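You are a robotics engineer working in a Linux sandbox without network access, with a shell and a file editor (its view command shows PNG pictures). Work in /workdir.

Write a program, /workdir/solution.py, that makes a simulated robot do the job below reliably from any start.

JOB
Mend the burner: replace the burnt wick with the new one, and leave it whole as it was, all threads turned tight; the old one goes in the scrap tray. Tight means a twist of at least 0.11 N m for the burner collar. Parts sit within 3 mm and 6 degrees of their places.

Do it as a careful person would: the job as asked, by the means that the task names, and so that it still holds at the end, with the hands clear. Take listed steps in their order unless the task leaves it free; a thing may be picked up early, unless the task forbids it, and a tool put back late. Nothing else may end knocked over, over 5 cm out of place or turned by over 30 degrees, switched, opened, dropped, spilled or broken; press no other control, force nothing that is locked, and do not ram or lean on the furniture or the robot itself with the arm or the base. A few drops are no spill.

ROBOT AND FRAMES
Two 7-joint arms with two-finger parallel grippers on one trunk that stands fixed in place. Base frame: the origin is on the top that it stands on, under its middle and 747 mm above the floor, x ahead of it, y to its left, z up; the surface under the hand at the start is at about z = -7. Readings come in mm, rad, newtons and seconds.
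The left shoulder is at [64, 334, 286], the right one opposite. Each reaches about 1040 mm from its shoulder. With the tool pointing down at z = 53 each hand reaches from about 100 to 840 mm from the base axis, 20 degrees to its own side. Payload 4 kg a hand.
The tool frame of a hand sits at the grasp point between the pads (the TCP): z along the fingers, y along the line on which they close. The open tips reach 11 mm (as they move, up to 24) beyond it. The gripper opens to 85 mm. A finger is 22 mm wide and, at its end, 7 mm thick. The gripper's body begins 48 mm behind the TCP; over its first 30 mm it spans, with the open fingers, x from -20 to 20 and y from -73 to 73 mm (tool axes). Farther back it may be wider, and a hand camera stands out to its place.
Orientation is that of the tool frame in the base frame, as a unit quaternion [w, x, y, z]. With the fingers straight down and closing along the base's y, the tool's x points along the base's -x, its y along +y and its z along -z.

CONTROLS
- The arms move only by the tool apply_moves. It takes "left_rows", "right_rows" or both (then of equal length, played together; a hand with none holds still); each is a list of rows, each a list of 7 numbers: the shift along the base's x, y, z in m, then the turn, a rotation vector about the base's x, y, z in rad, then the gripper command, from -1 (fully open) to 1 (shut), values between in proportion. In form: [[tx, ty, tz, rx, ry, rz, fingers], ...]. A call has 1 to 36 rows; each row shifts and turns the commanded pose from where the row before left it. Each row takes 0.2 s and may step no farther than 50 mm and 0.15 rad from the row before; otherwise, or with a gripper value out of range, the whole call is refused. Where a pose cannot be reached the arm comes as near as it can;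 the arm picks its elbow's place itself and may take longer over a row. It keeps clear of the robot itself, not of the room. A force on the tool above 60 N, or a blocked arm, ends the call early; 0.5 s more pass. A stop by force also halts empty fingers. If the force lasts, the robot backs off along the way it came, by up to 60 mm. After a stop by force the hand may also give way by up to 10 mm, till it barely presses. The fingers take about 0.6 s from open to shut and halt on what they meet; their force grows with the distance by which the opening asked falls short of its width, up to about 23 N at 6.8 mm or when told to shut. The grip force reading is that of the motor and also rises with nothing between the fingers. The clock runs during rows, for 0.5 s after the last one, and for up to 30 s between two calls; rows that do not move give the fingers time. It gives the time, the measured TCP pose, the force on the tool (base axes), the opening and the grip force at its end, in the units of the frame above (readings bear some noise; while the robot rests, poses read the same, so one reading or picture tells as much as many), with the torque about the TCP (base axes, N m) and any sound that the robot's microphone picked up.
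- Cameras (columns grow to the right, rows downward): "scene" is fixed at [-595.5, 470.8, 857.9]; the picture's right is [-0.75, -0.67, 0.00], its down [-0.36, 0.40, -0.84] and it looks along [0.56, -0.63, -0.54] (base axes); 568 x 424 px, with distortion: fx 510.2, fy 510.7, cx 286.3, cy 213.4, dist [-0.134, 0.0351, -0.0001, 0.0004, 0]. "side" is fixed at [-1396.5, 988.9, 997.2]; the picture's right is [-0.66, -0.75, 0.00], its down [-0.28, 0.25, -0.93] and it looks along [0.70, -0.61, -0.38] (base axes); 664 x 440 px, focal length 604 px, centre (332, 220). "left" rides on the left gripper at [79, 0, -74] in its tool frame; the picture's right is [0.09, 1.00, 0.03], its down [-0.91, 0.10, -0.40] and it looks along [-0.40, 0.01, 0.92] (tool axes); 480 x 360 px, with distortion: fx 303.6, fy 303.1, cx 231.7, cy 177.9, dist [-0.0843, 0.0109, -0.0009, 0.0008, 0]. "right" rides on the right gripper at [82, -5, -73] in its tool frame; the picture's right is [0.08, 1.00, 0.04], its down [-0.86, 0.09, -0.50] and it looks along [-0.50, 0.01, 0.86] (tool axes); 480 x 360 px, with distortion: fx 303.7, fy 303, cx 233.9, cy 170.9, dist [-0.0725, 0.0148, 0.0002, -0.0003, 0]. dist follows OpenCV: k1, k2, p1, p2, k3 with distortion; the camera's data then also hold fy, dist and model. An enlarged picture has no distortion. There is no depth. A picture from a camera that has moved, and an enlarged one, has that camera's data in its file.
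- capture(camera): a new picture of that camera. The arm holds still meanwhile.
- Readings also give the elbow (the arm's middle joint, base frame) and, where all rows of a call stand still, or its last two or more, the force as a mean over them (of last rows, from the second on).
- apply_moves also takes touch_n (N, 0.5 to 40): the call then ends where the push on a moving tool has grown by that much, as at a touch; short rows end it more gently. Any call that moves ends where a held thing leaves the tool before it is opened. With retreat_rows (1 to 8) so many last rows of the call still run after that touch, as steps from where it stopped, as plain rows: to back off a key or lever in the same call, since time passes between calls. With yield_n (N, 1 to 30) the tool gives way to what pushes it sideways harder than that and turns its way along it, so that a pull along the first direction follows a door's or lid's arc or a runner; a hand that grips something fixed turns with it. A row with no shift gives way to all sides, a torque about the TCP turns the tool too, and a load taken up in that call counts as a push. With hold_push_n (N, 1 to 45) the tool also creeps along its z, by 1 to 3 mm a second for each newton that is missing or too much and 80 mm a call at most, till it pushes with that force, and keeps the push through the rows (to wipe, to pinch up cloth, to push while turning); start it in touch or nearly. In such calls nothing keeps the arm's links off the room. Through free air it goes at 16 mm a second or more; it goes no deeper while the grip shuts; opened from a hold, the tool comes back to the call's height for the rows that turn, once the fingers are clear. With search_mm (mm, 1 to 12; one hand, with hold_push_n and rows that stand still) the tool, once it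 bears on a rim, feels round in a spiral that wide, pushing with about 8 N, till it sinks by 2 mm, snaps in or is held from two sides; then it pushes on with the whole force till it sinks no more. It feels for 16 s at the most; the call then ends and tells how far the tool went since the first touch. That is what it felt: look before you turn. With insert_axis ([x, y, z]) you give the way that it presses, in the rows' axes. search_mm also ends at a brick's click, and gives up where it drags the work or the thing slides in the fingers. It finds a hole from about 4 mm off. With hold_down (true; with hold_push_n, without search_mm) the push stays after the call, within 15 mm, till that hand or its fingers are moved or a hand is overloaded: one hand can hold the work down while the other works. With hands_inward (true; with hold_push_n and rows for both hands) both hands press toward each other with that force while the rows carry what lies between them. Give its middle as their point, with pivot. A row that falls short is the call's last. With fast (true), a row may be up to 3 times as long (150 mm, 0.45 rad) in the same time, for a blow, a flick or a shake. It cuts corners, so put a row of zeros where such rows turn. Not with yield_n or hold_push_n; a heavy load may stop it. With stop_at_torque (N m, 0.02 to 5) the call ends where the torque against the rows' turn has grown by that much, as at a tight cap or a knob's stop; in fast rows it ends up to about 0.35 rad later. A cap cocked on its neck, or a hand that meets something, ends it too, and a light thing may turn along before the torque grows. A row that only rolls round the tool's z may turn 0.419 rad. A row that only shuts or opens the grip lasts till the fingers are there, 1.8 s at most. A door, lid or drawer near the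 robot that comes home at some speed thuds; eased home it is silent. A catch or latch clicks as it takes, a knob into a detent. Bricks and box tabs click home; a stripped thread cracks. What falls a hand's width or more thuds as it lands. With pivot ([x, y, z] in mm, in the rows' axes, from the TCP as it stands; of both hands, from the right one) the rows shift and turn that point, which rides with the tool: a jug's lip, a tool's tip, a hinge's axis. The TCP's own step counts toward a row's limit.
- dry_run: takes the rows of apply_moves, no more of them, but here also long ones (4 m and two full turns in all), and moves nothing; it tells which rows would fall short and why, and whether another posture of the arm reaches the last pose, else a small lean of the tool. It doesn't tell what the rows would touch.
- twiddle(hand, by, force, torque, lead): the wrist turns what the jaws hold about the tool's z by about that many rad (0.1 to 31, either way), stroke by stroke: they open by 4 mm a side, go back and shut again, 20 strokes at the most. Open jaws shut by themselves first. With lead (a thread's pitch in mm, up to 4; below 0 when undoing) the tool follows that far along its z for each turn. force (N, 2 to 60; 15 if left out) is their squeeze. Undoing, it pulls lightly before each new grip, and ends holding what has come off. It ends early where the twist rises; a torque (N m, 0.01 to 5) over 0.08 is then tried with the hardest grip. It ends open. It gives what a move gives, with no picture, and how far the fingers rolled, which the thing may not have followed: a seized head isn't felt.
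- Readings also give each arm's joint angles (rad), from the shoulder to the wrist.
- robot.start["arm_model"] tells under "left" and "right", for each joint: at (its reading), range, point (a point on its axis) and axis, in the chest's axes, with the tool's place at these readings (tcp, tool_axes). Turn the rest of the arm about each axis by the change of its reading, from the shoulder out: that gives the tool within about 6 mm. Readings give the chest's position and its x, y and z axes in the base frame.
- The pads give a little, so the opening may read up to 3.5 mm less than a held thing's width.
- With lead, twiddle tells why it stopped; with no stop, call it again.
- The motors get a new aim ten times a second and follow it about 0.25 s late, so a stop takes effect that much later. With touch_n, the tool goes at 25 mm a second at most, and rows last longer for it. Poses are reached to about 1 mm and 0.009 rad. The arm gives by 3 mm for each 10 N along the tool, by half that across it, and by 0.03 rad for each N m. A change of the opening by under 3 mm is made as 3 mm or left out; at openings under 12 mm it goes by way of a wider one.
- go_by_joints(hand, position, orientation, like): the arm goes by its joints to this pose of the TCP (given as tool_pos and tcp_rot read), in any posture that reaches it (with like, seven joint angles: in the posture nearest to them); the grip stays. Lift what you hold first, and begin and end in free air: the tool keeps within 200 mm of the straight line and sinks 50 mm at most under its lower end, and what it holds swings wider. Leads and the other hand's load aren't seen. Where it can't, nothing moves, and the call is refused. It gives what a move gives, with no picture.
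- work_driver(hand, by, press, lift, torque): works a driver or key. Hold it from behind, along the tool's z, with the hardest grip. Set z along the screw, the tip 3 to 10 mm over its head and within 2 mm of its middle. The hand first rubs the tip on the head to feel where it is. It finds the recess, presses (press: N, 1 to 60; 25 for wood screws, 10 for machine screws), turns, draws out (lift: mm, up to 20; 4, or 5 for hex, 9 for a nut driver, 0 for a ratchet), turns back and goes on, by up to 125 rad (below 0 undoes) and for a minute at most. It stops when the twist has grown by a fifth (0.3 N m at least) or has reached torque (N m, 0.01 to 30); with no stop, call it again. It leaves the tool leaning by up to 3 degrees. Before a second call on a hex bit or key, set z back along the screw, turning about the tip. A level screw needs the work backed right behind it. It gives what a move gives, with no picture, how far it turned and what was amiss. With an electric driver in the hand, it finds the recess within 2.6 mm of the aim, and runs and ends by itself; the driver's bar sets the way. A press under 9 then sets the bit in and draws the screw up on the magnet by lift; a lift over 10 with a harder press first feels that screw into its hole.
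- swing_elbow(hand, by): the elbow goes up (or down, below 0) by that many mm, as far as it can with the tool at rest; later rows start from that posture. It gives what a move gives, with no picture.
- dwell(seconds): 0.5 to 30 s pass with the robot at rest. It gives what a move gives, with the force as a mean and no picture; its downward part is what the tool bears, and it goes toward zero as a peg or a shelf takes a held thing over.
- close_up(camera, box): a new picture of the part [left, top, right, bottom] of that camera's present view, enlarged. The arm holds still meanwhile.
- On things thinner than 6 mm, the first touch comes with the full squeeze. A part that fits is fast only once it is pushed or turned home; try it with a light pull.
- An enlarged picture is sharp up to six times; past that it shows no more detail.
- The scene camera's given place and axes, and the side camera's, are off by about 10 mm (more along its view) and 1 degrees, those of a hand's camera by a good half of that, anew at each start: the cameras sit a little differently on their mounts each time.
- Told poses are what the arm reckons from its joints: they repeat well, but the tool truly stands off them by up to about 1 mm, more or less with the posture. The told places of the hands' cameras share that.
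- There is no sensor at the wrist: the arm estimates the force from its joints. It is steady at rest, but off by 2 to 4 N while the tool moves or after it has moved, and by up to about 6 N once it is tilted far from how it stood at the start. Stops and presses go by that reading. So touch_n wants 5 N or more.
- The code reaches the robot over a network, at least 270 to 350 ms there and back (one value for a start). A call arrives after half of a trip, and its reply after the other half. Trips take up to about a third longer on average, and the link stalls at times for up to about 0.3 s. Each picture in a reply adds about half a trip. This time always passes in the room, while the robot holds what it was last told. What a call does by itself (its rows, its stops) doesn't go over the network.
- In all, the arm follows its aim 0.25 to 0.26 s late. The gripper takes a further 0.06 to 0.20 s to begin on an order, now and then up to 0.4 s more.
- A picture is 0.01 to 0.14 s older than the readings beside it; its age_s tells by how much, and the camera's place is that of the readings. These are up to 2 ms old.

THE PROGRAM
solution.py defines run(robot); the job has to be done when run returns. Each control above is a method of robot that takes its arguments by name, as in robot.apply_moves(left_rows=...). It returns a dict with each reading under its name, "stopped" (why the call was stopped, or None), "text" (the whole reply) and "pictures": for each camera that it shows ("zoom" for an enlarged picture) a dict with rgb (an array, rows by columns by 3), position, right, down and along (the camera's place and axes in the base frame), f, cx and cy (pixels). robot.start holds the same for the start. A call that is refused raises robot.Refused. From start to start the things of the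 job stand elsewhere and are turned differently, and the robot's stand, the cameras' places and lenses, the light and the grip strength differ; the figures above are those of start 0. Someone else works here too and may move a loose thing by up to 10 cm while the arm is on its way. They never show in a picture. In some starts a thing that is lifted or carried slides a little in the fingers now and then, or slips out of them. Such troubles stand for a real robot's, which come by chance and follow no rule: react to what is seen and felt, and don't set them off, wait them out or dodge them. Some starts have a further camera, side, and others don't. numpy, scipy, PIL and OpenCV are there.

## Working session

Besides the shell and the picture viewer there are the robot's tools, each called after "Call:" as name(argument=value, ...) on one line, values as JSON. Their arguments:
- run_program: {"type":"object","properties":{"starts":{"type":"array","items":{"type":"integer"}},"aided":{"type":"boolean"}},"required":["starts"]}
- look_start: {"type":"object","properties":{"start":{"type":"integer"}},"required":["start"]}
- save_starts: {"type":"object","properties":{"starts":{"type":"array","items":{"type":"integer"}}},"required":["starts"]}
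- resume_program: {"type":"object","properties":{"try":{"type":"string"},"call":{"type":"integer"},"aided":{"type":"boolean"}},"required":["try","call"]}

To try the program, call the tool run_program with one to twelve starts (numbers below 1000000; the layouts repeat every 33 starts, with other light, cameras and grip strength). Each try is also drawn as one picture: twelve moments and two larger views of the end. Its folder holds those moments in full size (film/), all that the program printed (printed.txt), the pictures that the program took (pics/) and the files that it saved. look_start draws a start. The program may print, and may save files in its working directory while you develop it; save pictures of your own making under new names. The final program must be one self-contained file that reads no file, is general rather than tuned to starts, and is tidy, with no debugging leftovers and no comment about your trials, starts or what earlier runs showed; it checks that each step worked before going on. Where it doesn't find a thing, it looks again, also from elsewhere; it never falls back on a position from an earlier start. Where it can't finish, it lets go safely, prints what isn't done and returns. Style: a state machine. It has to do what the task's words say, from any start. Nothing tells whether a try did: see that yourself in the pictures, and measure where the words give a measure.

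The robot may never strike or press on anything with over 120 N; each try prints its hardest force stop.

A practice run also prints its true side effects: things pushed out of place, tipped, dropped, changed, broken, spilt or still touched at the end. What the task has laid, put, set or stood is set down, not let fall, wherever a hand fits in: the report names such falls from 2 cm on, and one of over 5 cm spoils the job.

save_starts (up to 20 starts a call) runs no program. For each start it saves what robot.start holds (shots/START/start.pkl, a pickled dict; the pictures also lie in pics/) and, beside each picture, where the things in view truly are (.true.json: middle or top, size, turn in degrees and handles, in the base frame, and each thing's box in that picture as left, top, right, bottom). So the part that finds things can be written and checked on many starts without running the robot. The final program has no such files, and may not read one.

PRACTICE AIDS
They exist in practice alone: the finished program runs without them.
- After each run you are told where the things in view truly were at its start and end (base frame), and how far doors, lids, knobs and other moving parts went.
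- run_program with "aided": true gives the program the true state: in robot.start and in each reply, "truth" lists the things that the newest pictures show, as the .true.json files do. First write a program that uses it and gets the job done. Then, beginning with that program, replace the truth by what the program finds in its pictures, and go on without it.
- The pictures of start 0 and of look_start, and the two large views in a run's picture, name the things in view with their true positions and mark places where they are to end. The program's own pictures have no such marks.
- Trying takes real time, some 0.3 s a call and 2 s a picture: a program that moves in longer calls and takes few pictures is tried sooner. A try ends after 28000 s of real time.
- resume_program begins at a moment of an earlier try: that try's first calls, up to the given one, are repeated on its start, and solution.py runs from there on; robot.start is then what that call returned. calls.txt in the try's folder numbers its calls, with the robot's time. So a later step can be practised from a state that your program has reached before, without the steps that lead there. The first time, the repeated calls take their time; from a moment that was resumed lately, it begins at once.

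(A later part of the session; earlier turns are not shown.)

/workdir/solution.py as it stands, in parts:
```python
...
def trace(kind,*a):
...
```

```bash
cd /workdir && cat dev/src/e_view.py dev/src/f_solid.py
```

```text
# ---------------------------------------------------------------- pictures

def backdrop(image, width):
    """The median of a logarithmic picture over windows of this width."""
    small = cv2.resize(image, None, fx=min(15 / width, 1), fy=min(15 / width, 1), interpolation=cv2.INTER_AREA)
    return cv2.resize(cv2.medianBlur(np.uint8(45 * small + 0.5), 15) / np.float32(45), image.shape[::-1])


class View:
    """An undistorted picture of a hand's camera."""

    def __init__(self, picture, arm):
        self.f, self.centre = picture["f"], np.array([picture["cx"], picture["cy"]])
        self.rgb = np.ascontiguousarray(picture["rgb"], np.uint8)
        self.size = np.array(self.rgb.shape[1::-1])
        if picture.get("dist") is not None:
            lens = self.matrix() * [[1, 1, 1], [1, picture["fy"] / self.f, 1], [1, 1, 1]]
            maps = cv2.initUndistortRectifyMap(lens, np.array(picture["dist"], float), None, self.matrix(),
                                               tuple(self.size.tolist()), cv2.CV_32FC1)
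            self.rgb = cv2.remap(self.rgb, *maps, cv2.INTER_CUBIC, borderMode=cv2.BORDER_REPLICATE)
        self.told_pos = np.array(picture["position"], float)
        self.told_axes = rot(rotvec(np.column_stack([picture["right"], picture["down"], picture["along"]])))
        self.tcp, self.tool, self.gap = arm.pos, arm.tool, arm.gap
        self.known = {}
        self.correct(arm.mount)

    def correct(self, mount):
        """Allow for how the camera truly sits: a shift and a turn in its own axes."""
        self.pos = self.told_pos + self.told_axes @ mount[:3]
        self.axes = self.told_axes @ rot(mount[3:])

    def matrix(self):
        return np.array([[self.f, 0, self.centre[0]], [0, self.f, self.centre[1]], [0, 0, 1.0]])

    def project(self, points):
        local = (points - self.pos) @ self.axes
        return self.f * local[..., :2] / np.maximum(local[..., 2:], 1.0) + self.centre

    def rays(self, pixels):
        flat = (pixels - self.centre) / self.f
        return flat @ self.axes[:, :2].T + self.axes[:, 2]

    def at_height(self, pixels, z):
        rays = self.rays(pixels)
        return self.pos + rays * ((z - self.pos[2]) / np.minimum(rays[..., 2], -0.05))[..., None]

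    def holds(self, points, border=3):
        pixels = self.project(points)
        return ((pixels >= border) & (pixels < self.size - 1 - border)).all(-1)

    def behind_hand(self, points, margin=1.5):
        """Which points the fingers and the gripper's body hide."""
        out, tip = self.gap / 2, tip_reach(self.gap)
        boxes = np.array([[[-11, out, tip - 40], [11, out + 7, tip]], [[-11, out, tip - 58], [11, out + 14, tip - 6]],
                          [[-18, out + 4, -70], [18, out + 30, tip - 42]], [[-20, -1, -110], [20, 66, -52]]])
        boxes = np.concatenate([boxes, np.sort(boxes * [1, -1, 1], axis=1)]) + [[-margin], [margin]]
        eye = (self.pos - self.tcp) @ self.tool
        way = (points - self.pos) @ self.tool + 1e-9
        ends = (boxes - eye) / way[..., None, None, :]
        enter, leave = ends.min(-2).max(-1), ends.max(-2).min(-1)
        return ((enter < leave) & (enter < 1) & (leave > 0)).any(-1)

    def sees(self, points, solids=()):
        seen = self.holds(points) & ~self.behind_hand(points)
        for solid in solids:
            seen &= ~solid.hides(points, self.pos)
        return seen

    def fingers(self):
        """The pixels that the hand may hide."""
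        coarse = np.stack(np.meshgrid(*(np.arange(2, n, 4) for n in self.size)), -1)
        mask = self.behind_hand(self.pos + 500 * self.rays(coarse), margin=4).astype(np.uint8)
        return cv2.resize(mask, tuple(self.size.tolist()), interpolation=cv2.INTER_NEAREST) > 0

    def sample(self, image, points):
        pixels = np.clip(self.project(points) + 0.5, 0, self.size - 1).astype(int)
        return image[pixels[..., 1], pixels[..., 0]]

    def tint(self, name, per_mm):
        """How much each pixel has of a colour, from 0 to 1. Light and dark are meant against what lies close by."""
        key = name, round(2 * np.log2(per_mm))
            r, g, b = np.log(cv2.GaussianBlur(self.rgb.astype(np.float32), (0, 0), 0.6) + 5).transpose(2, 0, 1)
            if name == "rust":
                image = ramp(r - g, 0.3, 0.5) * ramp(g - b, 0.08, 0.25)
            elif name == "red":
                image = ramp(r - g - 0.8 * np.maximum(g - b, 0), -0.2, 0.8)
            elif name == "brass":
                image = ramp(g - b, 0.35, 0.6) * ramp(r - g, 0.7, 0.5)
            elif name == "light":
                image = ramp(b - backdrop(b, 45 * per_mm), 0.08, 0.35) * ramp(np.abs(r - b), 0.6, 0.4)
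            elif name == "dark":
                image = ramp(backdrop(r, 45 * per_mm) - r, 0.1, 0.4)
            else:
                image = ramp(cv2.GaussianBlur(np.abs(b - backdrop(b, 45 * per_mm)), (0, 0), 3 * per_mm), 0.16, 0.04)
            image[[0, -1]] = image[:, [0, -1]] = 0
            self.known[key] = image

    def slopes(self, blur):
        """The slopes of brightness and two colour differences, and how steep a real edge is at least."""
        level = max(0, round(2 * np.log2(max(blur, 0.1) / 0.8)))
        if level not in self.known:
            tone = np.sqrt(self.rgb + np.float32(12)) @ np.float32([[.33, .9, .3], [.34, -.9, .3], [.33, 0, -.6]])
            gy, gx = np.gradient(cv2.GaussianBlur(tone, (0, 0), 0.8 * 2 ** (level / 2)), axis=(0, 1))
            grain = np.sqrt(np.percentile((gx ** 2 + gy ** 2)[::3, ::3].sum(2), 30))
            self.known[level] = gx, gy, 2.5 * grain + 0.01 / 2 ** (level / 2)
        return self.known[level]

    def directions(self, blur):
        """For each pixel a complex number: its angle is twice the edge normal's, its size near 1 on a clear edge."""
        gx, gy, noise = self.slopes(blur / 2)
        both = np.dstack([(gx ** 2 - gy ** 2).sum(2), 2 * (gx * gy).sum(2)])
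        both /= (gx ** 2 + gy ** 2).sum(2, keepdims=True) + 2 * noise ** 2
        field = cv2.GaussianBlur(both, (0, 0), blur) @ np.complex64([1, 1j])
        field[[0, -1]] = field[:, [0, -1]] = field[self.fingers()] = 0
        return field


def stereo_points(view, others):
    """Points on the edges in a view, matched in views from beside it by sweeping level planes."""
    def detail(rgb):
        grey = np.sqrt(rgb.astype(np.float32).mean(2) + 8)
        return cv2.GaussianBlur(grey, (0, 0), 0.8) - cv2.GaussianBlur(grey, (0, 0), 2.5)

    def window(image):
        return cv2.blur(image, (7, 7))

    mine, theirs = detail(view.rgb), [detail(other.rgb) for other in others]
    energy = window(mine * mine)
    baseline = max(norm(other.pos - view.pos) for other in others)
    inverse = np.arange(1e-6, 1 / max(view.pos[2] - 350, 130), 0.7 / (view.f * baseline))
    to_ray = view.axes @ np.linalg.inv(view.matrix())
    match = np.zeros((len(inverse), *mine.shape), np.float32)
    for k, w in enumerate(inverse):
        for other, image in zip(others, theirs):
            homography = other.matrix() @ other.axes.T @ (np.eye(3) - w * np.outer(view.pos - other.pos, UP)) @ to_ray
            warped = cv2.warpPerspective(image, homography, mine.shape[::-1],
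                                         flags=cv2.INTER_LINEAR | cv2.WARP_INVERSE_MAP)
            match[k] += window(mine * warped) / (energy + window(warped * warped) + 2e-4)
    slope = np.hypot(*np.gradient(mine))
    rows, cols = np.nonzero((match.max(0) > 0.85) & (slope > np.maximum(0.02, window(slope))) & ~view.fingers())
    scores = match[:, rows, cols]
    best = np.clip(scores.argmax(0), 1, len(inverse) - 2)
    before, peak, after = (scores[best + k, np.arange(len(best))] for k in (-1, 0, 1))
    rival = np.where(np.abs(np.arange(len(inverse))[:, None] - best) > 4, scores, 0).max(0)
    level = best + np.clip(0.5 * (after - before) / np.maximum(2 * peak - before - after, 1e-6), -0.5, 0.5)
    found = np.column_stack([cols, rows, level])[peak - rival > 0.15]
    found = found[cKDTree(found).query_ball_point(found, 6, return_length=True) >= 14]
    return view.at_height(found[:, :2], view.pos[2] - 1 / np.interp(found[:, 2], np.arange(len(inverse)), inverse))


# ---------------------------------------------------------------- the burner's parts

# Each part is made of tubes (foot, top, radius, bore, chamfer), as they stand in a burner of nominal size.
WICK = {"rod": (11.8, 61.2, 3.5, 0, 0.8), "plug": (61.2, 70.0, 5.5, 0, 0.8), "flange": (70.0, 71.6, 11.3, 0, 0),
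        "sleeve": (71.6, 90.7, 6.25, 0, 1.0), "tip": (90.7, 98.0, 3.5, 0, 1.0)}
TUBES = {
    "jar": {"body": (0.0, 54.0, 29.6, 0, 2.2), "step": (54.0, 59.6, 22.4, 0, 0), "neck": (59.6, 70.0, 12.0, 6.25, 0)},
    "old wick": WICK,
    "new wick": WICK,
    "collar": {"nut": (60.6, 75.0, 16.2, 6.75, 0)},
    "guard": {"wall": (54.0, 97.0, 24.45, 23.25, 0)},
    "cap": {"hood": (75.0, 103.2, 9.3, 0, 0), "knob": (103.2, 120.4, 6.65, 0, 2.0)},
}
TINTS = {
    "jar": {},
    "old wick": {"rod": "dark", "sleeve": "light", "tip": "dark"},
    "new wick": {"rod": "light", "sleeve": "light", "tip": "light"},
    "collar": {"nut": "brass"},
    "guard": {"wall": "rust"},
    "cap": {"hood": "brass", "knob": "dark"},
}


class Solid:
    """Parts that share an axis, placed in the room. The origin is where the jar's foot is, or would be."""

    def __init__(self, parts, origin, scale=1.0, frame=np.eye(3)):
        self.parts, self.origin, self.scale, self.frame = tuple(parts), np.array(origin, float), scale, frame
        self.tubes = {name: tube for part in parts for name, tube in TUBES[part].items()}
        self.foot = min(tube[0] for tube in self.tubes.values())
        self.top = max(tube[1] for tube in self.tubes.values())
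        self.radius = scale * max(tube[2] for tube in self.tubes.values())
        self.axis = frame[:, 2]
        self.middle = self.at((self.foot + self.top) / 2)
        self.lowest = min(min(self.at(a)[2], self.at(b)[2]) - r * scale * norm(self.axis[:2])
                          for a, b, r, _, _ in self.tubes.values())
        self.upright = self.axis[2] > 0.7

    def at(self, height):
        return self.origin + self.axis * height * self.scale

    def place(self, local):
        return self.origin + self.scale * local @ self.frame.T

    def local(self, points):
        return (points - self.origin) @ self.frame / self.scale

    def made_of(self, *parts):
        return Solid(parts, self.origin, self.scale, self.frame)

    def without(self, name):
        return self.made_of(*(part for part in self.parts if part != name))

    def moved(self, shift, turn=np.eye(3), about=None, growth=1.0):
        about = self.middle if about is None else about
        return Solid(self.parts, about + shift + growth * turn @ (self.origin - about),
                     self.scale * growth, turn @ self.frame)

    def changed(self, change):
        """The change is a shift, a turn and a growth, seven numbers in all."""
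        return self.moved(change[:3], rot(change[3:6]), growth=1 + change[6])

    def spheres(self):
        return np.vstack([beads(self.at(min(a + r / 2, (a + b) / 2)), self.at(max(b - r / 2, (a + b) / 2)),
                                r * self.scale, int((b - a) / max(r, 8)) + 1) for a, b, r, _, _ in self.tubes.values()])

    def hides(self, points, eye):
        start = self.local(points)
        way = self.local(eye) - start
        way[:, 2] += 1e-9
        nearest = -(start * way)[:, :2].sum(1) / ((way[:, :2] ** 2).sum(1) + 1e-9)
        blocks = [(a + c, b - c, r, bore) for a, b, r, bore, c in self.tubes.values()]
        blocks += [(a, b, r - c, bore) for a, b, r, bore, c in self.tubes.values() if c]
        a, b, r, bore = np.array(blocks).T[..., None]
        ends = np.clip((np.array([a + 0.1, b - 0.1]) - start[:, 2]) / way[:, 2], 0, 1)
        enter, leave = ends.min(0), ends.max(0)
        spans = np.array([enter, leave, np.clip(nearest, enter, leave)])
        off_axis = np.hypot(start[:, 0] + spans * way[:, 0], start[:, 1] + spans * way[:, 1])
        return ((leave > enter) & (off_axis[2] < r - 0.1) & (off_axis[:2].max(0) > bore + 0.1)).any(0)

    def outline(self, view, spacing):
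        """Points (in the solid's frame) on the edges that face the view, and their normals in the picture."""
        eye = self.local(view.pos)
        points, tangents = [], []
        for a, b, r, bore, c in self.tubes.values():
            rings = [(r, a + c), (r, b - c)] + [(bore, a), (bore, b)] * (bore > 0) + [(r - c, b)] * (c > 0.8)
            for radius, z in rings:
                angle = np.linspace(0, 2 * np.pi, int(2 * np.pi * radius / spacing) + 1, endpoint=False) + z
                points.append(np.column_stack([radius * np.cos(angle), radius * np.sin(angle), z + 0 * angle]))
                tangents.append(np.column_stack([-np.sin(angle), np.cos(angle), 0 * angle]))
            if norm(eye[:2]) > r:
                count = int((b - a) / spacing * norm(unit(eye - UP * b)[:2]))
                for side in (-1, 1):
                    edge = r * heading(azimuth_of(eye) + side * np.arccos(r / norm(eye[:2])))
                    points.append(edge + np.linspace(a + c, b - c, count + 2)[1:-1, None] * UP)
                    tangents.append(np.tile(UP, (count, 1)))
        points, tangents = np.vstack(points), np.vstack(tangents)
        seen = ~self.hides(self.place(points), view.pos)
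        points, tangents = points[seen], tangents[seen]
        along = unit(view.project(self.place(points + 0.1 * tangents)) - view.project(self.place(points)))
        return points, along[:, ::-1] * [1, -1]

    def skin(self, view):
        """For each telling colour, points (in the solid's frame) that have it and face the view."""
        ring = np.array([heading(angle) for angle in np.arange(20) * np.pi / 10])
        patches = []
        for tube, tint in (pair for part in self.parts for pair in TINTS[part].items()):
            a, b, r, bore, _ = self.tubes[tube]
            levels = np.linspace(a, b, 9)[1:-1]
            faces = [(ring * r + UP * z, ring) for z in levels]
            if r - bore < 2:
                faces += [(ring * bore + UP * z, -ring) for z in levels]
            else:
                faces += [(ring * (r + bore) / 2 + UP * z, ring * 0 + UP * side) for z, side in ((a, -1), (b, 1))]
            local, outward = np.concatenate(faces, axis=1)
            facing = (outward * unit(self.local(view.pos) - local)).sum(1) * ~self.hides(self.place(local), view.pos)
            if facing.max() > 0:
                patches.append((tint, local[facing > 0.7 * facing.max()]))
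        if self.tubes == WICK and abs(self.axis[2]) < 0.5:
            patches.append(("plain", ring[:, [2, 1, 0]] * [0, 22, 58] + self.local(self.middle)))
        return patches


# ---------------------------------------------------------------- fitting parts to pictures

Matches = collections.namedtuple("Matches", "local normals pixels sure sought")


def freedom(shifts=(), turns=(), growth=0.0):
    """The changes that a fit may make, each about as large as it is expected to be."""
    rows = [[*v, 0, 0, 0, 0] for v in shifts] + [[0, 0, 0, *v, 0] for v in turns]
    return np.array(rows + [[0] * 6 + [growth]] * (growth > 0), float)


def match_edges(view, solid, reach, others=()):
    """For points on the solid's outline, the picture's likeliest edge within so many mm."""
    per_mm = view.f / norm(solid.middle - view.pos)
    span = max(reach * per_mm, 1.6)
    local, normals = solid.outline(view, max(0.7, 2 / per_mm))
    seen = view.sees(solid.place(local), others)
    local, normals = local[seen], normals[seen]
    if not seen.any():
        return Matches(local, normals, normals, np.zeros(0), len(seen))
    pixels = view.project(solid.place(local))
    offsets = np.linspace(-1.25 * span, 1.25 * span, 21)
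    places = (pixels[:, None] + normals[:, None] * offsets[:, None]).astype(np.float32)
    gx, gy, noise = view.slopes(span / 5)
    gx, gy = (cv2.remap(g, places, None, cv2.INTER_CUBIC) for g in (gx, gy))
    nx, ny = normals.T[:, :, None, None]
    edge = np.sqrt(np.maximum(((gx * nx + gy * ny) ** 2 - 2 * (gx * ny - gy * nx) ** 2).sum(2), 0))
    before, here, after = edge[:, :-2], edge[:, 1:-1], edge[:, 2:]
    sure = np.where((here > before) & (here >= after), here ** 2 / (here ** 2 + noise ** 2), 0)
    best = np.arange(len(local)), (sure * here ** 0.3 * np.exp(-(offsets[1:-1] / span) ** 2)).argmax(1)
    part = 0.5 * (after - before)[best] / np.maximum((2 * here - before - after)[best], 1e-9)
    found = offsets[1:-1][best[1]] + np.clip(part, -0.5, 0.5) * span / 8
    return Matches(local, normals / span, pixels + normals * found[:, None], sure[best], len(seen))


def misses(view, solid, matches):
    """How far the matched edges lie from the outline, as a share of the reach."""
    return ((view.project(solid.place(matches.local)) - matches.pixels) * matches.normals).sum(1)


def settle(errors, x, weights, rounds=3):
    """Robust least squares; each unknown is expected to lie within about 1 of zero."""
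    for _ in range(rounds):
        now = errors(x)
        slopes = np.array([(errors(x + 1e-3 * way) - now) / 1e-3 for way in np.eye(len(x))])
        trust = weights / (1 + (now / 0.45) ** 2) ** 2
        x = x - np.linalg.solve((slopes * trust) @ slopes.T + np.eye(len(x)), (slopes * trust) @ now + x)
    return x


def fit(solid, views, free, reaches=(3, 2, 1.2, 0.8, 0.6), others=(), in_view=0.3):
    """Bring the solid onto its edges in the views, and give the share of its outline that they bear out.

    That share counts for less if less of the outline is in view than expected.
    """
    x = np.zeros(len(free))
    for reach in reaches:
        matches = [match_edges(view, solid.changed(x @ free), reach, others) for view in views]
        sure = np.concatenate([m.sure for m in matches])
        if len(sure) < 10:
            return solid, 0.0

        def errors(trial):
            moved = solid.changed(trial @ free)
            return np.concatenate([misses(view, moved, m) for view, m in zip(views, matches)])

        x = settle(errors, x, 2 * sure)
    count = max(len(sure), in_view * sum(m.sought for m in matches))
    return solid.changed(x @ free), sure @ np.exp(-(errors(x) / 0.7) ** 2) / count


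def tinted(view, solid, others=()):
    """How well the view shows the solid's colours where they belong, from 0 to 1."""
    per_mm, marks = view.f / norm(solid.middle - view.pos), []
    for tint, local in solid.skin(view):
        points = solid.place(local)
        points = points[view.sees(points, others)]
        if len(points):
            marks.append(view.sample(view.tint(tint, per_mm), points).mean())
    return (np.mean(marks) + min(marks)) / 2 if marks else 0.5


def search(view, shapes, radius, keep, plane=LEVEL, others=(), screen=np.zeros((0, 3))):
    """Slide the shapes along the plane, within the radius, and give the placings that suit the view best.

    The other solids may hide a part of a shape; no shape is sought behind the points of the screen.
    """
    centre, wide = shapes[0].middle, radius > 50
    distance = norm(centre - view.pos)
    per_mm = view.f / distance
    step = max(1.6 / per_mm, min(radius / 15, 2.5))
    field, random = view.directions(0.6 * step * per_mm), np.random.default_rng(0)
    line = np.arange(-(radius // step), radius // step + 1) * step
    shifts = np.stack(np.meshgrid(line, line), -1).reshape(-1, 2) @ plane
    shifts = shifts[(norm(shifts) <= radius) & view.holds(centre + shifts, -25 * per_mm)]
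    shifts = shifts[cKDTree(view.project(screen)).query(view.project(centre + shifts))[0] > 20 * per_mm]
    tiles = np.round(shifts[:, :2] / (0.36 * distance)) @ [1, 1000]
    found = []
    for tile, shape in itertools.product(np.unique(tiles), shapes):
        tried = shifts[tiles == tile]
        there = shape.moved(tried.mean(0))
        local, normals = there.outline(view, step)
        order = random.permutation(np.flatnonzero(view.sees(there.place(local), others) | wide))
        if len(order) < 8:
            continue
        edges, wanted = shape.place(local[order]), (normals[order] @ [1, -1j]) ** 2
        skin = [(tint, shape.place(random.permutation(patch))) for tint, patch in there.skin(view)] if wide else []
        for count, share in ((2, 0.05), (8, 0.03), (40, 0)):
            score = (view.sample(field, edges[:4 * count] + tried[:, None]) * wanted[:4 * count]).real.mean(1)
            for tint, patch in skin:
                weight = 0.7 if shape.tubes == WICK else 0.6 / len(skin)
                score += weight * view.sample(view.tint(tint, per_mm), patch[:count] + tried[:, None]).mean(1)
            best = np.argsort(-score)[:int(share * (len(tried) + 1000)) + 12]
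            score, tried = score[best], tried[best]
        found += zip(score, itertools.repeat(shape), tried)
    chosen = []
    for _, shape, shift in sorted(found, key=lambda entry: -entry[0]):
        rivals = [c for c in chosen if wide or shape.scale == c.scale and shape.axis @ c.axis > 0.7]
        if all(norm(shape.middle + shift - c.middle) > (40 if wide else 3) for c in rivals):
            chosen.append(shape.moved(shift))
            if len(chosen) == keep:
                break
    return chosen


def calibrate(views, solids, burner, doubt):
    """How the camera truly sits, and where the burner stands, from its outlines as fitted in single views.

    Also gives how many mm the outlines are then still off.
    """
    matches = [match_edges(view, solid, 0.7) for view, solid in zip(views, solids)]
    sure = [m.sure * np.exp(-(misses(view, solid, m) / 0.5) ** 2) for view, solid, m in zip(views, solids, matches)]
    weights = np.concatenate([12 * s / s.sum() for s in sure])
    free, spread = freedom(doubt * np.eye(3), growth=doubt / 200), np.array([4, 4, 12, 0.008, 0.008, 0.008])

    def errors(x):
        moved = burner.changed(x[:4] @ free)
        for view in views:
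            view.correct(x[4:] * spread)
        return np.concatenate([misses(view, moved, m) for view, m in zip(views, matches)])

    x = settle(lambda trial: errors(trial) / 100, np.zeros(10), weights * 100 ** 2, rounds=4)
    return x[4:] * spread, burner.changed(x[:4] @ free), 0.7 * np.sqrt(np.average(errors(x) ** 2, weights=weights))
```

```bash
cd /workdir && cat dev/rec.py dev/trace.py dev/drop.py dev/off.py dev/o1.py dev/sum.py; cat dev/layouts.py; ls
```

```text
# ================= dev recorder (not part of the final program)
import pickle, builtins, traceback, time as _time
np.set_printoptions(precision=2, suppress=True, linewidth=220)
def log(*a):
    with open('log.txt', 'a') as f: builtins.print(*a, file=f)
class Recorder:
    def __init__(s, robot):
        s._r = robot; s.Refused = robot.Refused; s.start = robot.start; s.calls = [('start', {}, s.strip(robot.start))]; s.T = {}
        s.note(robot.start)
    def strip(s, r):
        r = dict(r)
        if r.get('pictures'): r['pictures'] = {k: {a: b for a, b in v.items() if a != 'rgb'} for k, v in r['pictures'].items()}
        return r
    def note(s, r):
        for t in r.get('truth') or []: s.T[t['name']] = t
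    def __getattr__(s, name):
        f = getattr(s._r, name)
        def call(**k):
            try: r = f(**k)
            except s.Refused as e:
                s.calls.append((name, k, str(e))); log('  REFUSED', name, str(e)[:200]); raise
            s.calls.append((name, k, s.strip(r))); s.note(r)
            return r
        return call
    def save(s):
        pickle.dump(s.calls, open('record.pkl', 'wb'))
_inner_run = run
def run(robot):
    global REC
    REC = Recorder(robot)
    try: _inner_run(REC)
    except Exception:
        log(traceback.format_exc()); print('CRASH', traceback.format_exc()[-300:])
    finally:
        REC.save(); log('cpu', _time.process_time())


# ================= dev tracing (not part of the final program)
TN={'jar':'burner jar','old wick':'burnt wick','new wick':'new wick','collar':'burner collar','guard':'wind guard','cap':'snuffer cap'}
NPIC=[0];REL=[0.0]
def t_err(s):
    t=REC.T.get(TN[s.parts[0]])
    if not t: return ''
    return 'err %s tilt %s/%.0f'%(np.round(s.made_of(s.parts[0]).middle-t['centre'],1),t.get('tilt'),np.degrees(np.arccos(min(s.axis[2],1))))
def t_draw(v,s,text):
    im=(255*(v.rgb/255)**.7).astype('uint8');k=320/im.shape[1];im=cv2.resize(im,None,fx=k,fy=k,interpolation=cv2.INTER_AREA)
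    P=s.place(s.outline(v,5*norm(s.middle-v.pos)/v.f/k)[0]) if isinstance(s,Solid) else s
    for p in (v.project(P[v.sees(P)])+.5)*k-.5:
        x,y=np.round(p).astype(int)
        if 0<=x<im.shape[1] and 0<=y<im.shape[0]: im[y,x]=(0,255,0)
    NPIC[0]+=1;text='%d %s'%(NPIC[0],text)
    cv2.putText(im,text,(3,12),0,.42,(0,0,0),3);cv2.putText(im,text,(3,12),0,.42,(255,255,0),1)
    cv2.imwrite('d%03d.jpg'%NPIC[0],im[...,::-1]);return 'd%d'%NPIC[0]
FITS=[]
def t_keep(kind,v,s,u,g=None):
    p=lambda s:(s.parts,s.origin,s.scale,s.frame)
    FITS.append(dict(kind=kind,call=len(REC.calls)-1,pic=NPIC[0],pos=v.pos,axes=v.axes,solid=p(s),guess=g and p(g),u=u,truth=REC.T.get(TN[s.parts[0]])));pickle.dump(FITS,open('fits.pkl','wb'))
def trace(kind,*a):
    n='#%d'%(len(REC.calls)-1)
    if kind=='examine':
        v,s,u=a;log(n,' see',s.parts[0],len(s.parts),np.round(s.middle),'%.2f'%u,t_err(s),t_draw(v,s,'%s %.2f'%(s.parts[0],u)));t_keep(kind,v,s,u)
    elif kind in('held','on'):
        v,s,u,d,t,g=a;log(n,'',kind,s.parts[0],'%.2f'%u,np.round(d,1),'%.1f'%np.degrees(t),t_err(s),t_draw(v,s,kind+' %.2f'%u));t_keep(kind,v,s,u,g)
    elif kind=='calibrate':
        log(n,' cal',a[0]*[1,1,1,1e3,1e3,1e3],'S %.3f'%a[1].scale,'rms %.2f'%a[2],t_err(a[1]))
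    elif kind=='spots':
        v,sp=a;log(n,' spots',np.round([c for p,c in sp],1),t_draw(v,np.array([p+(20-k*1.5)*heading(z) for k,(p,c) in enumerate(sp) for z in np.arange(60)/9.5]).reshape(-1,3),'spots'))
    elif kind=='stroke':
        m=a[0];j,c=REC.T.get('burner jar'),REC.T.get('burner collar')
        log(n,' stroke',np.round(m.pos,1),'F',m.force,'Tz',m.torque[2],'gap',m.gap,*(('| jar',j['centre'],j['yaw'],'col',c['foot_top_z'],c['tilt'],'rel',(c['yaw']-j['yaw']+180)%360-180) if j and c else ()))
    elif kind=='label':
        j=REC.T.get('burner jar');log(n,' label %.2f'%a[0].max(),a[0].argmax(),'err',j and (a[0].argmax()-j['yaw']-90)%360-180)
    elif kind=='state':
        log(n,'STATE',a[1],a[0].arm.name,'t',a[0].arm.reply['time'],'cpu %.0f'%_time.process_time())
        t_save(a[0],a[1])
    else: log(n,'',kind,*[np.round(x,1) if isinstance(x,(float,np.ndarray)) else x for x in a])
def t_save(job,state):
    p=lambda s:s and (s.parts,s.origin,s.scale,s.frame)
    r=job.room
    d=dict(state=state,things={k:p(s) for k,s in job.things.items()},held=p(job.held),tray=job.tray and tuple(job.tray),top=vars(job.top),indoors=vars(r.indoors),table=r.table,points=r.points,unseen=r.unseen.astype('f2'),
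        arms=[(m.name,m.mount,m.calibrated,m.aim,m.aim_tool,m.opening,m.load) for m in job.arms],
        plain={k:v for k,v in vars(job).items() if isinstance(v,(int,float,np.ndarray,str,bool,type(None))) and k not in('held','tray')},armrefs={k:v.name for k,v in vars(job).items() if isinstance(v,Arm)})
    pickle.dump(d,open('s%03d.pkl'%(len(REC.calls)-1),'wb'))


# ================= dev only: let go of the load now and then, to practise the recovery
class Dropper:
    def __init__(s, rec):
        s.rec=rec;s.Refused=rec.Refused;s.start=rec.start;s.job=None;s.left=3;s.last=None
        s.rng=np.random.default_rng(int(abs(sum(rec.start['right_tool_pos'])*10)))
    def __getattr__(s, name):
        f=getattr(s.rec,name)
        def call(**k):
            j=s.job
            if not(j and j.held and s.left and j.handled!='jar' and j.handled!=s.last and name=='go_by_joints' and s.rng.random()<0.3): return f(**k)
            m=j.arm;s.left-=1;s.last=j.handled
            v=(np.array(k['position'])-m.pos)*[1,1,0];near=apart(j.in_hand().middle,j.burner.origin)<15
            if near: m.shift(unit(v)*s.rng.uniform(4,45))
            else:
                m.read(f(**k));m.aim,m.aim_tool=m.pos,m.tool
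                if apart(j.in_hand().middle,j.burner.origin)<15: m.shift(-unit(v)*s.rng.uniform(4,45))
            trace('DROP',j.handled,j.in_hand().middle-j.burner.origin)
            o=m.opening;m.grip(j.width+12);m.opening=o
            r=dict(s.rec.apply_moves(**{m.name+'_rows':[[0]*6+[float(1-2*o/85)]]}));r['stopped']='dev drop';return r
        return call
def _inner_run(robot):
    d=Dropper(robot);d.job=Job(d);d.job.run()
"""offline helpers: exec the sections, load recordings"""
import glob,pickle,sys,time,os,json
for _f in sorted(glob.glob('/workdir/dev/src/*.py')): exec(compile(open(_f).read(),_f,'exec'))
np.set_printoptions(precision=2,suppress=True,linewidth=220)
class FakeArm:
    def __init__(s,r,h):
        s.name=h;s.pos=np.array(r[h+'_tool_pos'],float);s.tool=Rotation.from_quat(np.roll(r[h+'_tcp_rot'],-1)).as_matrix();s.gap=r[h+'_finger_gap'];s.mount=np.zeros(6)
def calls(d):
    C=pickle.load(open(d+'/record.pkl','rb'))
    files=sorted((f for f in glob.glob(d+'/pics/*.png') if not os.path.basename(f).startswith('000_')),key=lambda f:int(os.path.basename(f).split('_')[0]))
    i=0
    for n,(name,k,r) in enumerate(C):
        if isinstance(r,dict) and r.get('pictures'):
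            for c,p in r['pictures'].items():
                if n==0: p['file']=f'{d}/pics/000_{c}.png'
                else: p['file']=files[i];i+=1;assert p['file'].endswith(c+'.png'),(p['file'],c)
    return C
def views(d):
    out=[];state={};T={}
    for n,(name,k,r) in enumerate(calls(d)):
        if not isinstance(r,dict): continue
        state.update(r)
        for t in r.get('truth') or []: T[t['name']]=t
        if n and r.get('pictures') and k['camera'] in('left','right'):
            p=dict(list(r['pictures'].values())[0]);p['rgb']=cv2.imread(p['file'])[...,::-1]
            v=View(p,FakeArm(state,k['camera']));v.hand=k['camera'];v.zoomed=name=='close_up';v.n=n;v.truth=dict(T);v.state=dict(state);v.file=p['file'];out.append(v)
    return out
def tile(ims,cols,out='/workdir/pics/m1.png'):
    h=max(i.shape[0] for i in ims);w=max(i.shape[1] for i in ims);rows=(len(ims)+cols-1)//cols
    M=np.zeros((h*rows,w*cols,3),np.uint8)
    for k,i in enumerate(ims): M[k//cols*h:k//cols*h+i.shape[0],k%cols*w:k%cols*w+i.shape[1]]=i
    cv2.imwrite(out,M[...,::-1])
def label(im,t,y=12,c=(255,255,0)):
    cv2.putText(im,str(t),(3,y),0,.42,(0,0,0),3);cv2.putText(im,str(t),(3,y),0,.42,c,1);return im
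def topmap(P,k=0.5):
    im=np.zeros((int(1100*k),int(1700*k),3),np.uint8);P=P[np.argsort(P[:,2])]
    u=((700-P[:,1])*k).astype(int);v=((850-P[:,0])*k).astype(int);ok=(u>=0)&(u<im.shape[1])&(v>=0)&(v<im.shape[0])
    col=cv2.applyColorMap((np.sqrt(np.clip(P[:,2]+10,0,330)/330)*255).astype('uint8')[:,None],cv2.COLORMAP_TURBO)[:,0,::-1]
    im[v[ok],u[ok]]=col[ok];return cv2.dilate(im,np.ones((2,2)))
def draw(v,solids,k=1,crop=None,gamma=.7,others=(),t=None,size=None):
    im=(255*(v.rgb/255)**gamma).astype('uint8');o=np.zeros(2)
    if crop:
        c=v.project(solids[0].middle);h=crop*v.f/norm(solids[0].middle-v.pos);k=size/2/h;o=c-h
        im=cv2.warpAffine(im,np.array([[k,0,-k*o[0]],[0,k,-k*o[1]]]),(size,size),flags=cv2.INTER_CUBIC)
    elif k!=1: im=cv2.warpAffine(im,np.array([[k,0,0],[0,k,0.]]),tuple((v.size*k).astype(int)),flags=cv2.INTER_CUBIC)
    for s,col in zip(solids,[(0,255,0),(0,255,255),(255,0,255),(255,255,0)]*9):
        P=s.place(s.outline(v,5*norm(s.middle-v.pos)/v.f/k)[0])
        for p in (v.project(P[v.sees(P,others)])-o)*k:
            x,y=np.round(p).astype(int)
            if 0<=x<im.shape[1] and 0<=y<im.shape[0]: im[y,x]=col
    return label(im,t) if t else im
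def true_jar(v,parts=('jar','collar','guard','cap')):
    T=v.truth;z0=T['burner jar']['foot_top_z'][0]
    S=np.mean([T['burner jar']['size'][2]/70,T['burner jar']['size'][1]/60,T['new wick']['size'][2]/85.7])
    return Solid(parts,np.r_[T['burner jar']['centre'][:2],z0],S)
def trace(*a): pass
def fits(d):
    """the traced fits of a run, each with its view (as corrected then) and solid"""
    V={v.n:v for v in views(d)};F=pickle.load(open(d+'/fits.pkl','rb'))
    for f in F:
        v=f['view']=V[f['call']];v.pos,v.axes=f['pos'],f['axes'];f['solid']=Solid(*f['solid']);f['guess']=f['guess'] and Solid(*f['guess']);f['run']=d
    return {f['pic']:f for f in F}
def job_at(d,n,upto=None):
    """the Job as saved at the STATE of call n (arm readings as of call upto), without a robot"""
    import types
    C=pickle.load(open(d+'/record.pkl','rb'));S=pickle.load(open(f'{d}/s{n:03d}.pkl','rb'));last={}
    for c in C[:(upto or n)+1]:
        if isinstance(c[2],dict): last.update(c[2])
    start=C[0][2]
    for p in start['pictures'].values(): p['rgb']=np.zeros((360,480,3),'uint8')
    job=Job(types.SimpleNamespace(start=start,Refused=KeyError));r=job.room;A={a.name:a for a in job.arms}
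    job.arms=[A[a[0]] for a in S['arms']]
    for m,a in zip(job.arms,S['arms']):
        _,m.mount,m.calibrated,m.aim,m.aim_tool,m.opening,m.load=a;m.read(last)
    vars(job).update(S['plain']);vars(job).update({k:A[v] for k,v in S['armrefs'].items()})
    vars(job.top).update(S['top']);vars(r.indoors).update(S['indoors']);r.table=S['table'];r.set_points(S['points']);r.unseen=S['unseen'].astype(float)
    for t in S['things'].values(): job.note(Solid(*t))
    job.held=S['held'] and Solid(*S['held']);job.tray=S['tray'] and Tray(*S['tray']);return job
def why(job,shape,pos,tool,ignore=()):
    """which obstacle is nearest to the hand in this pose"""
    r=job.room;s=carried(shape,pos[None],tool[None])[0]
    o={'table/unseen':s[:,2]-r.table-r.unseen_height(s)-s[:,3],'wall':r.indoors.depth(s)-s[:,3],'points':r.tree.query(s[:,:3])[0]-s[:,3],'mast':room_between(s,MAST)}
    o.update({k:room_between(s,v) for k,v in r.solids.items() if k not in('left','right',*job.arm.own,*ignore)})
    k=min(o,key=lambda k:o[k].min());i=o[k].argmin()
    return '%s %.0f'%(k,o[k].min())+(' %s'%r.points[r.tree.query(s[i,:3])[1]].round() if k=='points' else '')+' bead%s'%shape[i].round().astype(int).tolist()
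def states(d,name=''): return [int(l.split()[0][1:]) for l in open(d+'/log.txt') if 'STATE '+name in l]
def plan_map(job,k=0.5,box=(-250,650,-800,450)):
    r=job.room;H,W=int((box[1]-box[0])*k),int((box[3]-box[2])*k)
    G=np.stack(np.meshgrid(box[1]-np.arange(H)/k,box[3]-np.arange(W)/k,[0.],indexing='ij'),-1)[:,:,0]
    im=np.zeros((H,W,3),np.uint8);u=r.unseen_height(G);im[u>10]=(45,45,45);im[u>100]=(90,0,90);im[r.indoors.depth(G)<0]=(110,60,0)
    px=lambda p:(int((box[3]-p[1])*k),int((box[1]-p[0])*k))
    for p in job.bare: cv2.circle(im,px(p),1,(0,70,0),-1)
    P=r.points[np.argsort(r.points[:,2])];col=cv2.applyColorMap((np.sqrt(np.clip(P[:,2]+10,0,330)/330)*255).astype('uint8')[:,None],cv2.COLORMAP_TURBO)[:,0,::-1]
    for p,c in zip(P,col): cv2.circle(im,px(p),1,c.tolist(),-1)
    for s in np.vstack([MAST]+[v for n,v in r.solids.items()]):
        if s[2]<200: cv2.circle(im,px(s),int(s[3]*k),(200,200,200),1)
    cv2.polylines(im,[np.array([px(c) for c in job.top.corners])],True,(0,160,160));return im
exec(open('/workdir/dev/off.py').read())
for d,s in (('runs/036_start9',-3),('runs/036_start15',-3),('runs/036_start15',4),('runs/033_start19',4),('runs/033_start12',4),('runs/034_start0',-1)):
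  job=job_at(d,states(d)[s]);solid=job.things['new wick']
  for arm in job.arms:
    out=[];t=time.time()
    for grip in [SLEEVE._replace(pitches=ACROSS+SLEEVE.pitches),Grip(79.0, 12.5, (*ACROSS[:2], *ACROSS[8:12], -0.85, -0.6), 20.0, SLANTS)]:
        p=job.plan_grasp(arm,'new wick',grip)
        if p:
            o=job.grasps(solid,grip,[])[0][p[0]];pos,tool=job.grasp(solid,grip,*o)
            out+=[np.array(o),'cost %.1f'%p[2],'sleeve in tool',((job.skewed(solid,grip,o[2]).at(86)-pos)@tool).round(1)]
        else: out.append(None)
    print(d[-8:],arm.name,*out,'%.0fs'%(time.time()-t))
"""sum.py RUN [starts]: setbacks, nudges and weakest ratings per start"""
import sys,glob,re
for d in sorted(glob.glob(f'/workdir/runs/{int(sys.argv[1]):03d}_start*')):
    if sys.argv[2:] and d.split('start')[1] not in sys.argv[2:]: continue
    L=[l.split() for l in open(d+'/log.txt')];low={}
    for l in L:
        if len(l)>3 and l[1] in('held','on'):
            u=float(next(x for x in l[2:] if re.fullmatch(r'\d\.\d\d',x)));low[l[1]]=min(low.get(l[1],(9,)),(u,l[-1]))
    fits=[l[2] for l in L if l[1:2]==['fit']]
    print(d.split('/')[-1][4:],'fits',''.join(f[0] if f!='collar' else 'o' for f in fits),'presses',sum(l[1:2]==['top'] for l in L),*[f'{k} {v[0]} {v[1]}' for k,v in low.items()],'cpu',L[-1][-1][:4])
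    last=None
    for l in L:
        if l[1:2]==['SETBACK'] or 'Error' in ' '.join(l):
            t=' '.join(l[2:])[:85];print('   ',l[0],t if t!=last else '"');last=t
import json,glob,pickle,numpy as np
def truth(s):
    T={};other=[]
    for f in glob.glob(f'/workdir/shots/{s}/pics/*.true.json'):
        for t in json.load(open(f))['things']:
            if t['name'] in T and t.get('centre')!=T[t['name']].get('centre'): 
                if not any(o.get('centre')==t.get('centre') for o in other): other.append(t)
            else: T[t['name']]=t
    return T,other
if __name__=='__main__':
    for s in range(33):
        T,o=truth(s)
        if not T: print(s,'none');continue
        g=lambda n,k='centre':np.array(T[n][k][:2],int) if n in T else None
        d=pickle.load(open(f'/workdir/shots/{s}/start.pkl','rb'))
        print(s,'jar',g('burner jar'),'wick',g('new wick'),T.get('new wick',{}).get('yaw'),'tray',g('scrap tray','top'),'leaf',g('leaflet'),T.get('leaflet',{}).get('yaw'),'stand',g('wick stand'),'L',np.array(d['left_tool_pos'],int),'R',np.array(d['right_tool_pos'],int))
__pycache__
bak
dev
mont.py
pics
runs
shots
solution.py
start0
tab.py
```

```bash
cd /workdir && cat > dev/final.sh <<'EOF'
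#!/bin/sh
cd /workdir; cat dev/src/*.py | grep -v '^ *trace(' > solution.py; python -m py_compile solution.py; grep -c trace solution.py; awk 'length>120' solution.py | wc -l
EOF
chmod +x dev/final.sh; python dev/layouts.py | cut -d' ' -f1-30 | sed 's/ L \[.*//'
```

```text
0 jar [  45 -189] wick [  -9 -544] 118.0 tray [193 -90] leaf [ 435 -317] -77.0 stand None
1 jar [  34 -145] wick [ 209 -226] -173.0 tray [244 -29] leaf [ 463 -185] -81.0 stand [ 261 -419]
2 jar [ 563 -587] wick [ 455 -500] -172.0 tray [ 411 -346] leaf None None stand [ 617 -710]
3 jar [ 166 -105] wick [  73 -181] 2.0 tray [182  90] leaf [501 -12] -100.0 stand [ 226 -208]
4 jar [ 199 -562] wick [ 311 -647] 168.0 tray [ 315 -404] leaf [534 236] -78.0 stand [ 337 -867]
5 jar [ 547 -640] wick [ 458 -585] 93.0 tray [ 444 -367] leaf [ 723 -524] -45.0 stand None
6 jar [ 440 -729] wick [ 361 -555] 98.0 tray [ 412 -372] leaf None None stand None
7 jar [ 181 -129] wick [176   0] 30.0 tray [203 139] leaf [387  93] -82.0 stand None
8 jar [  67 -106] wick [273 -85] 40.0 tray [230 162] leaf [427 -69] -83.0 stand None
9 jar [ 259 -298] wick [ 144 -392] 122.0 tray [266 -14] leaf [ 500 -148] -96.0 stand [ 286 -485]
10 jar [267 -93] wick [161 -57] 82.0 tray [189 168] leaf [397 143] -74.0 stand [ 207 -268]
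11 jar [ 214 -378] wick [ 345 -276] -125.0 tray [ 262 -136] leaf [ 513 -178] -79.0 stand [ 251 -572]
12 jar [141  41] wick [  38 -216] -173.0 tray [ 170 -104] leaf [371  77] -87.0 stand [ 218 -253]
13 none
14 jar [ 153 -207] wick [ 365 -298] 4.0 tray [272  77] leaf [497   2] -86.0 stand None
15 jar [  91 -219] wick [ 157 -275] 60.0 tray [229 -83] leaf [ 432 -215] -88.0 stand None
16 jar [110 -51] wick [ 119 -153] -36.0 tray [213 150] leaf [ 410 -110] -97.0 stand [ 192 -246]
17 jar [ 99 -36] wick [ 327 -301] 7.0 tray [238 -50] leaf [ 493 -113] -73.0 stand [ 177 -248]
18 jar [ 202 -236] wick [  11 -178] -158.0 tray [ 185 -119] leaf [ 456 -114] -98.0 stand [ 185 -455]
19 jar [ 259 -170] wick [  94 -237] -60.0 tray [217   0] leaf [520 -71] -78.0 stand None
20 jar [ 281 -193] wick [194 -63] -76.0 tray [276  76] leaf [ 488 -113] -74.0 stand None
21 jar [177 200] wick [171  69] -170.0 tray [ 107 -126] leaf None None stand None
22 jar [ 112 -105] wick [ 209 -264] 83.0 tray [253 -23] leaf [ 477 -155] -85.0 stand [ 109 -487]
23 jar [123 -51] wick [287 -69] 59.0 tray [260 103] leaf [533 -44] -67.0 stand [ 311 -299]
24 jar [202 -43] wick [ 272 -155] 1.0 tray [241 133] leaf [452  15] -84.0 stand [ 206 -215]
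25 jar [257 -24] wick [ 262 -184] -34.0 tray [227 110] leaf [493  24] -98.0 stand [ 269 -345]
26 jar [316 -89] wick [ 251 -200] -96.0 tray [ 122 -109] leaf [458   6] -84.0 stand [ 218 -293]
27 jar [236  -7] wick [152  19] -173.0 tray [197 182] leaf [451 160] -81.0 stand [ 187 -269]
28 jar [ 266 -135] wick [ 98 -90] 93.0 tray [251  37] leaf [ 456 -237] -97.0 stand [ 243 -383]
29 jar [ 119 -190] wick [ 243 -168] -100.0 tray [227   0] leaf [ 509 -159] -87.0 stand None
30 jar [247   8] wick [152 -77] 34.0 tray [182 177] leaf [481 -49] -89.0 stand [ 269 -196]
31 jar [ 197 -335] wick [ 220 -436] 42.0 tray [ 287 -143] leaf [ 571 -285] -70.0 stand [ 339 -595]
32 jar [ 272 -563] wick [ 192 -676] -43.0 tray [ 304 -413] leaf [ 543 -399] -75.0 stand [ 358 -634]
```

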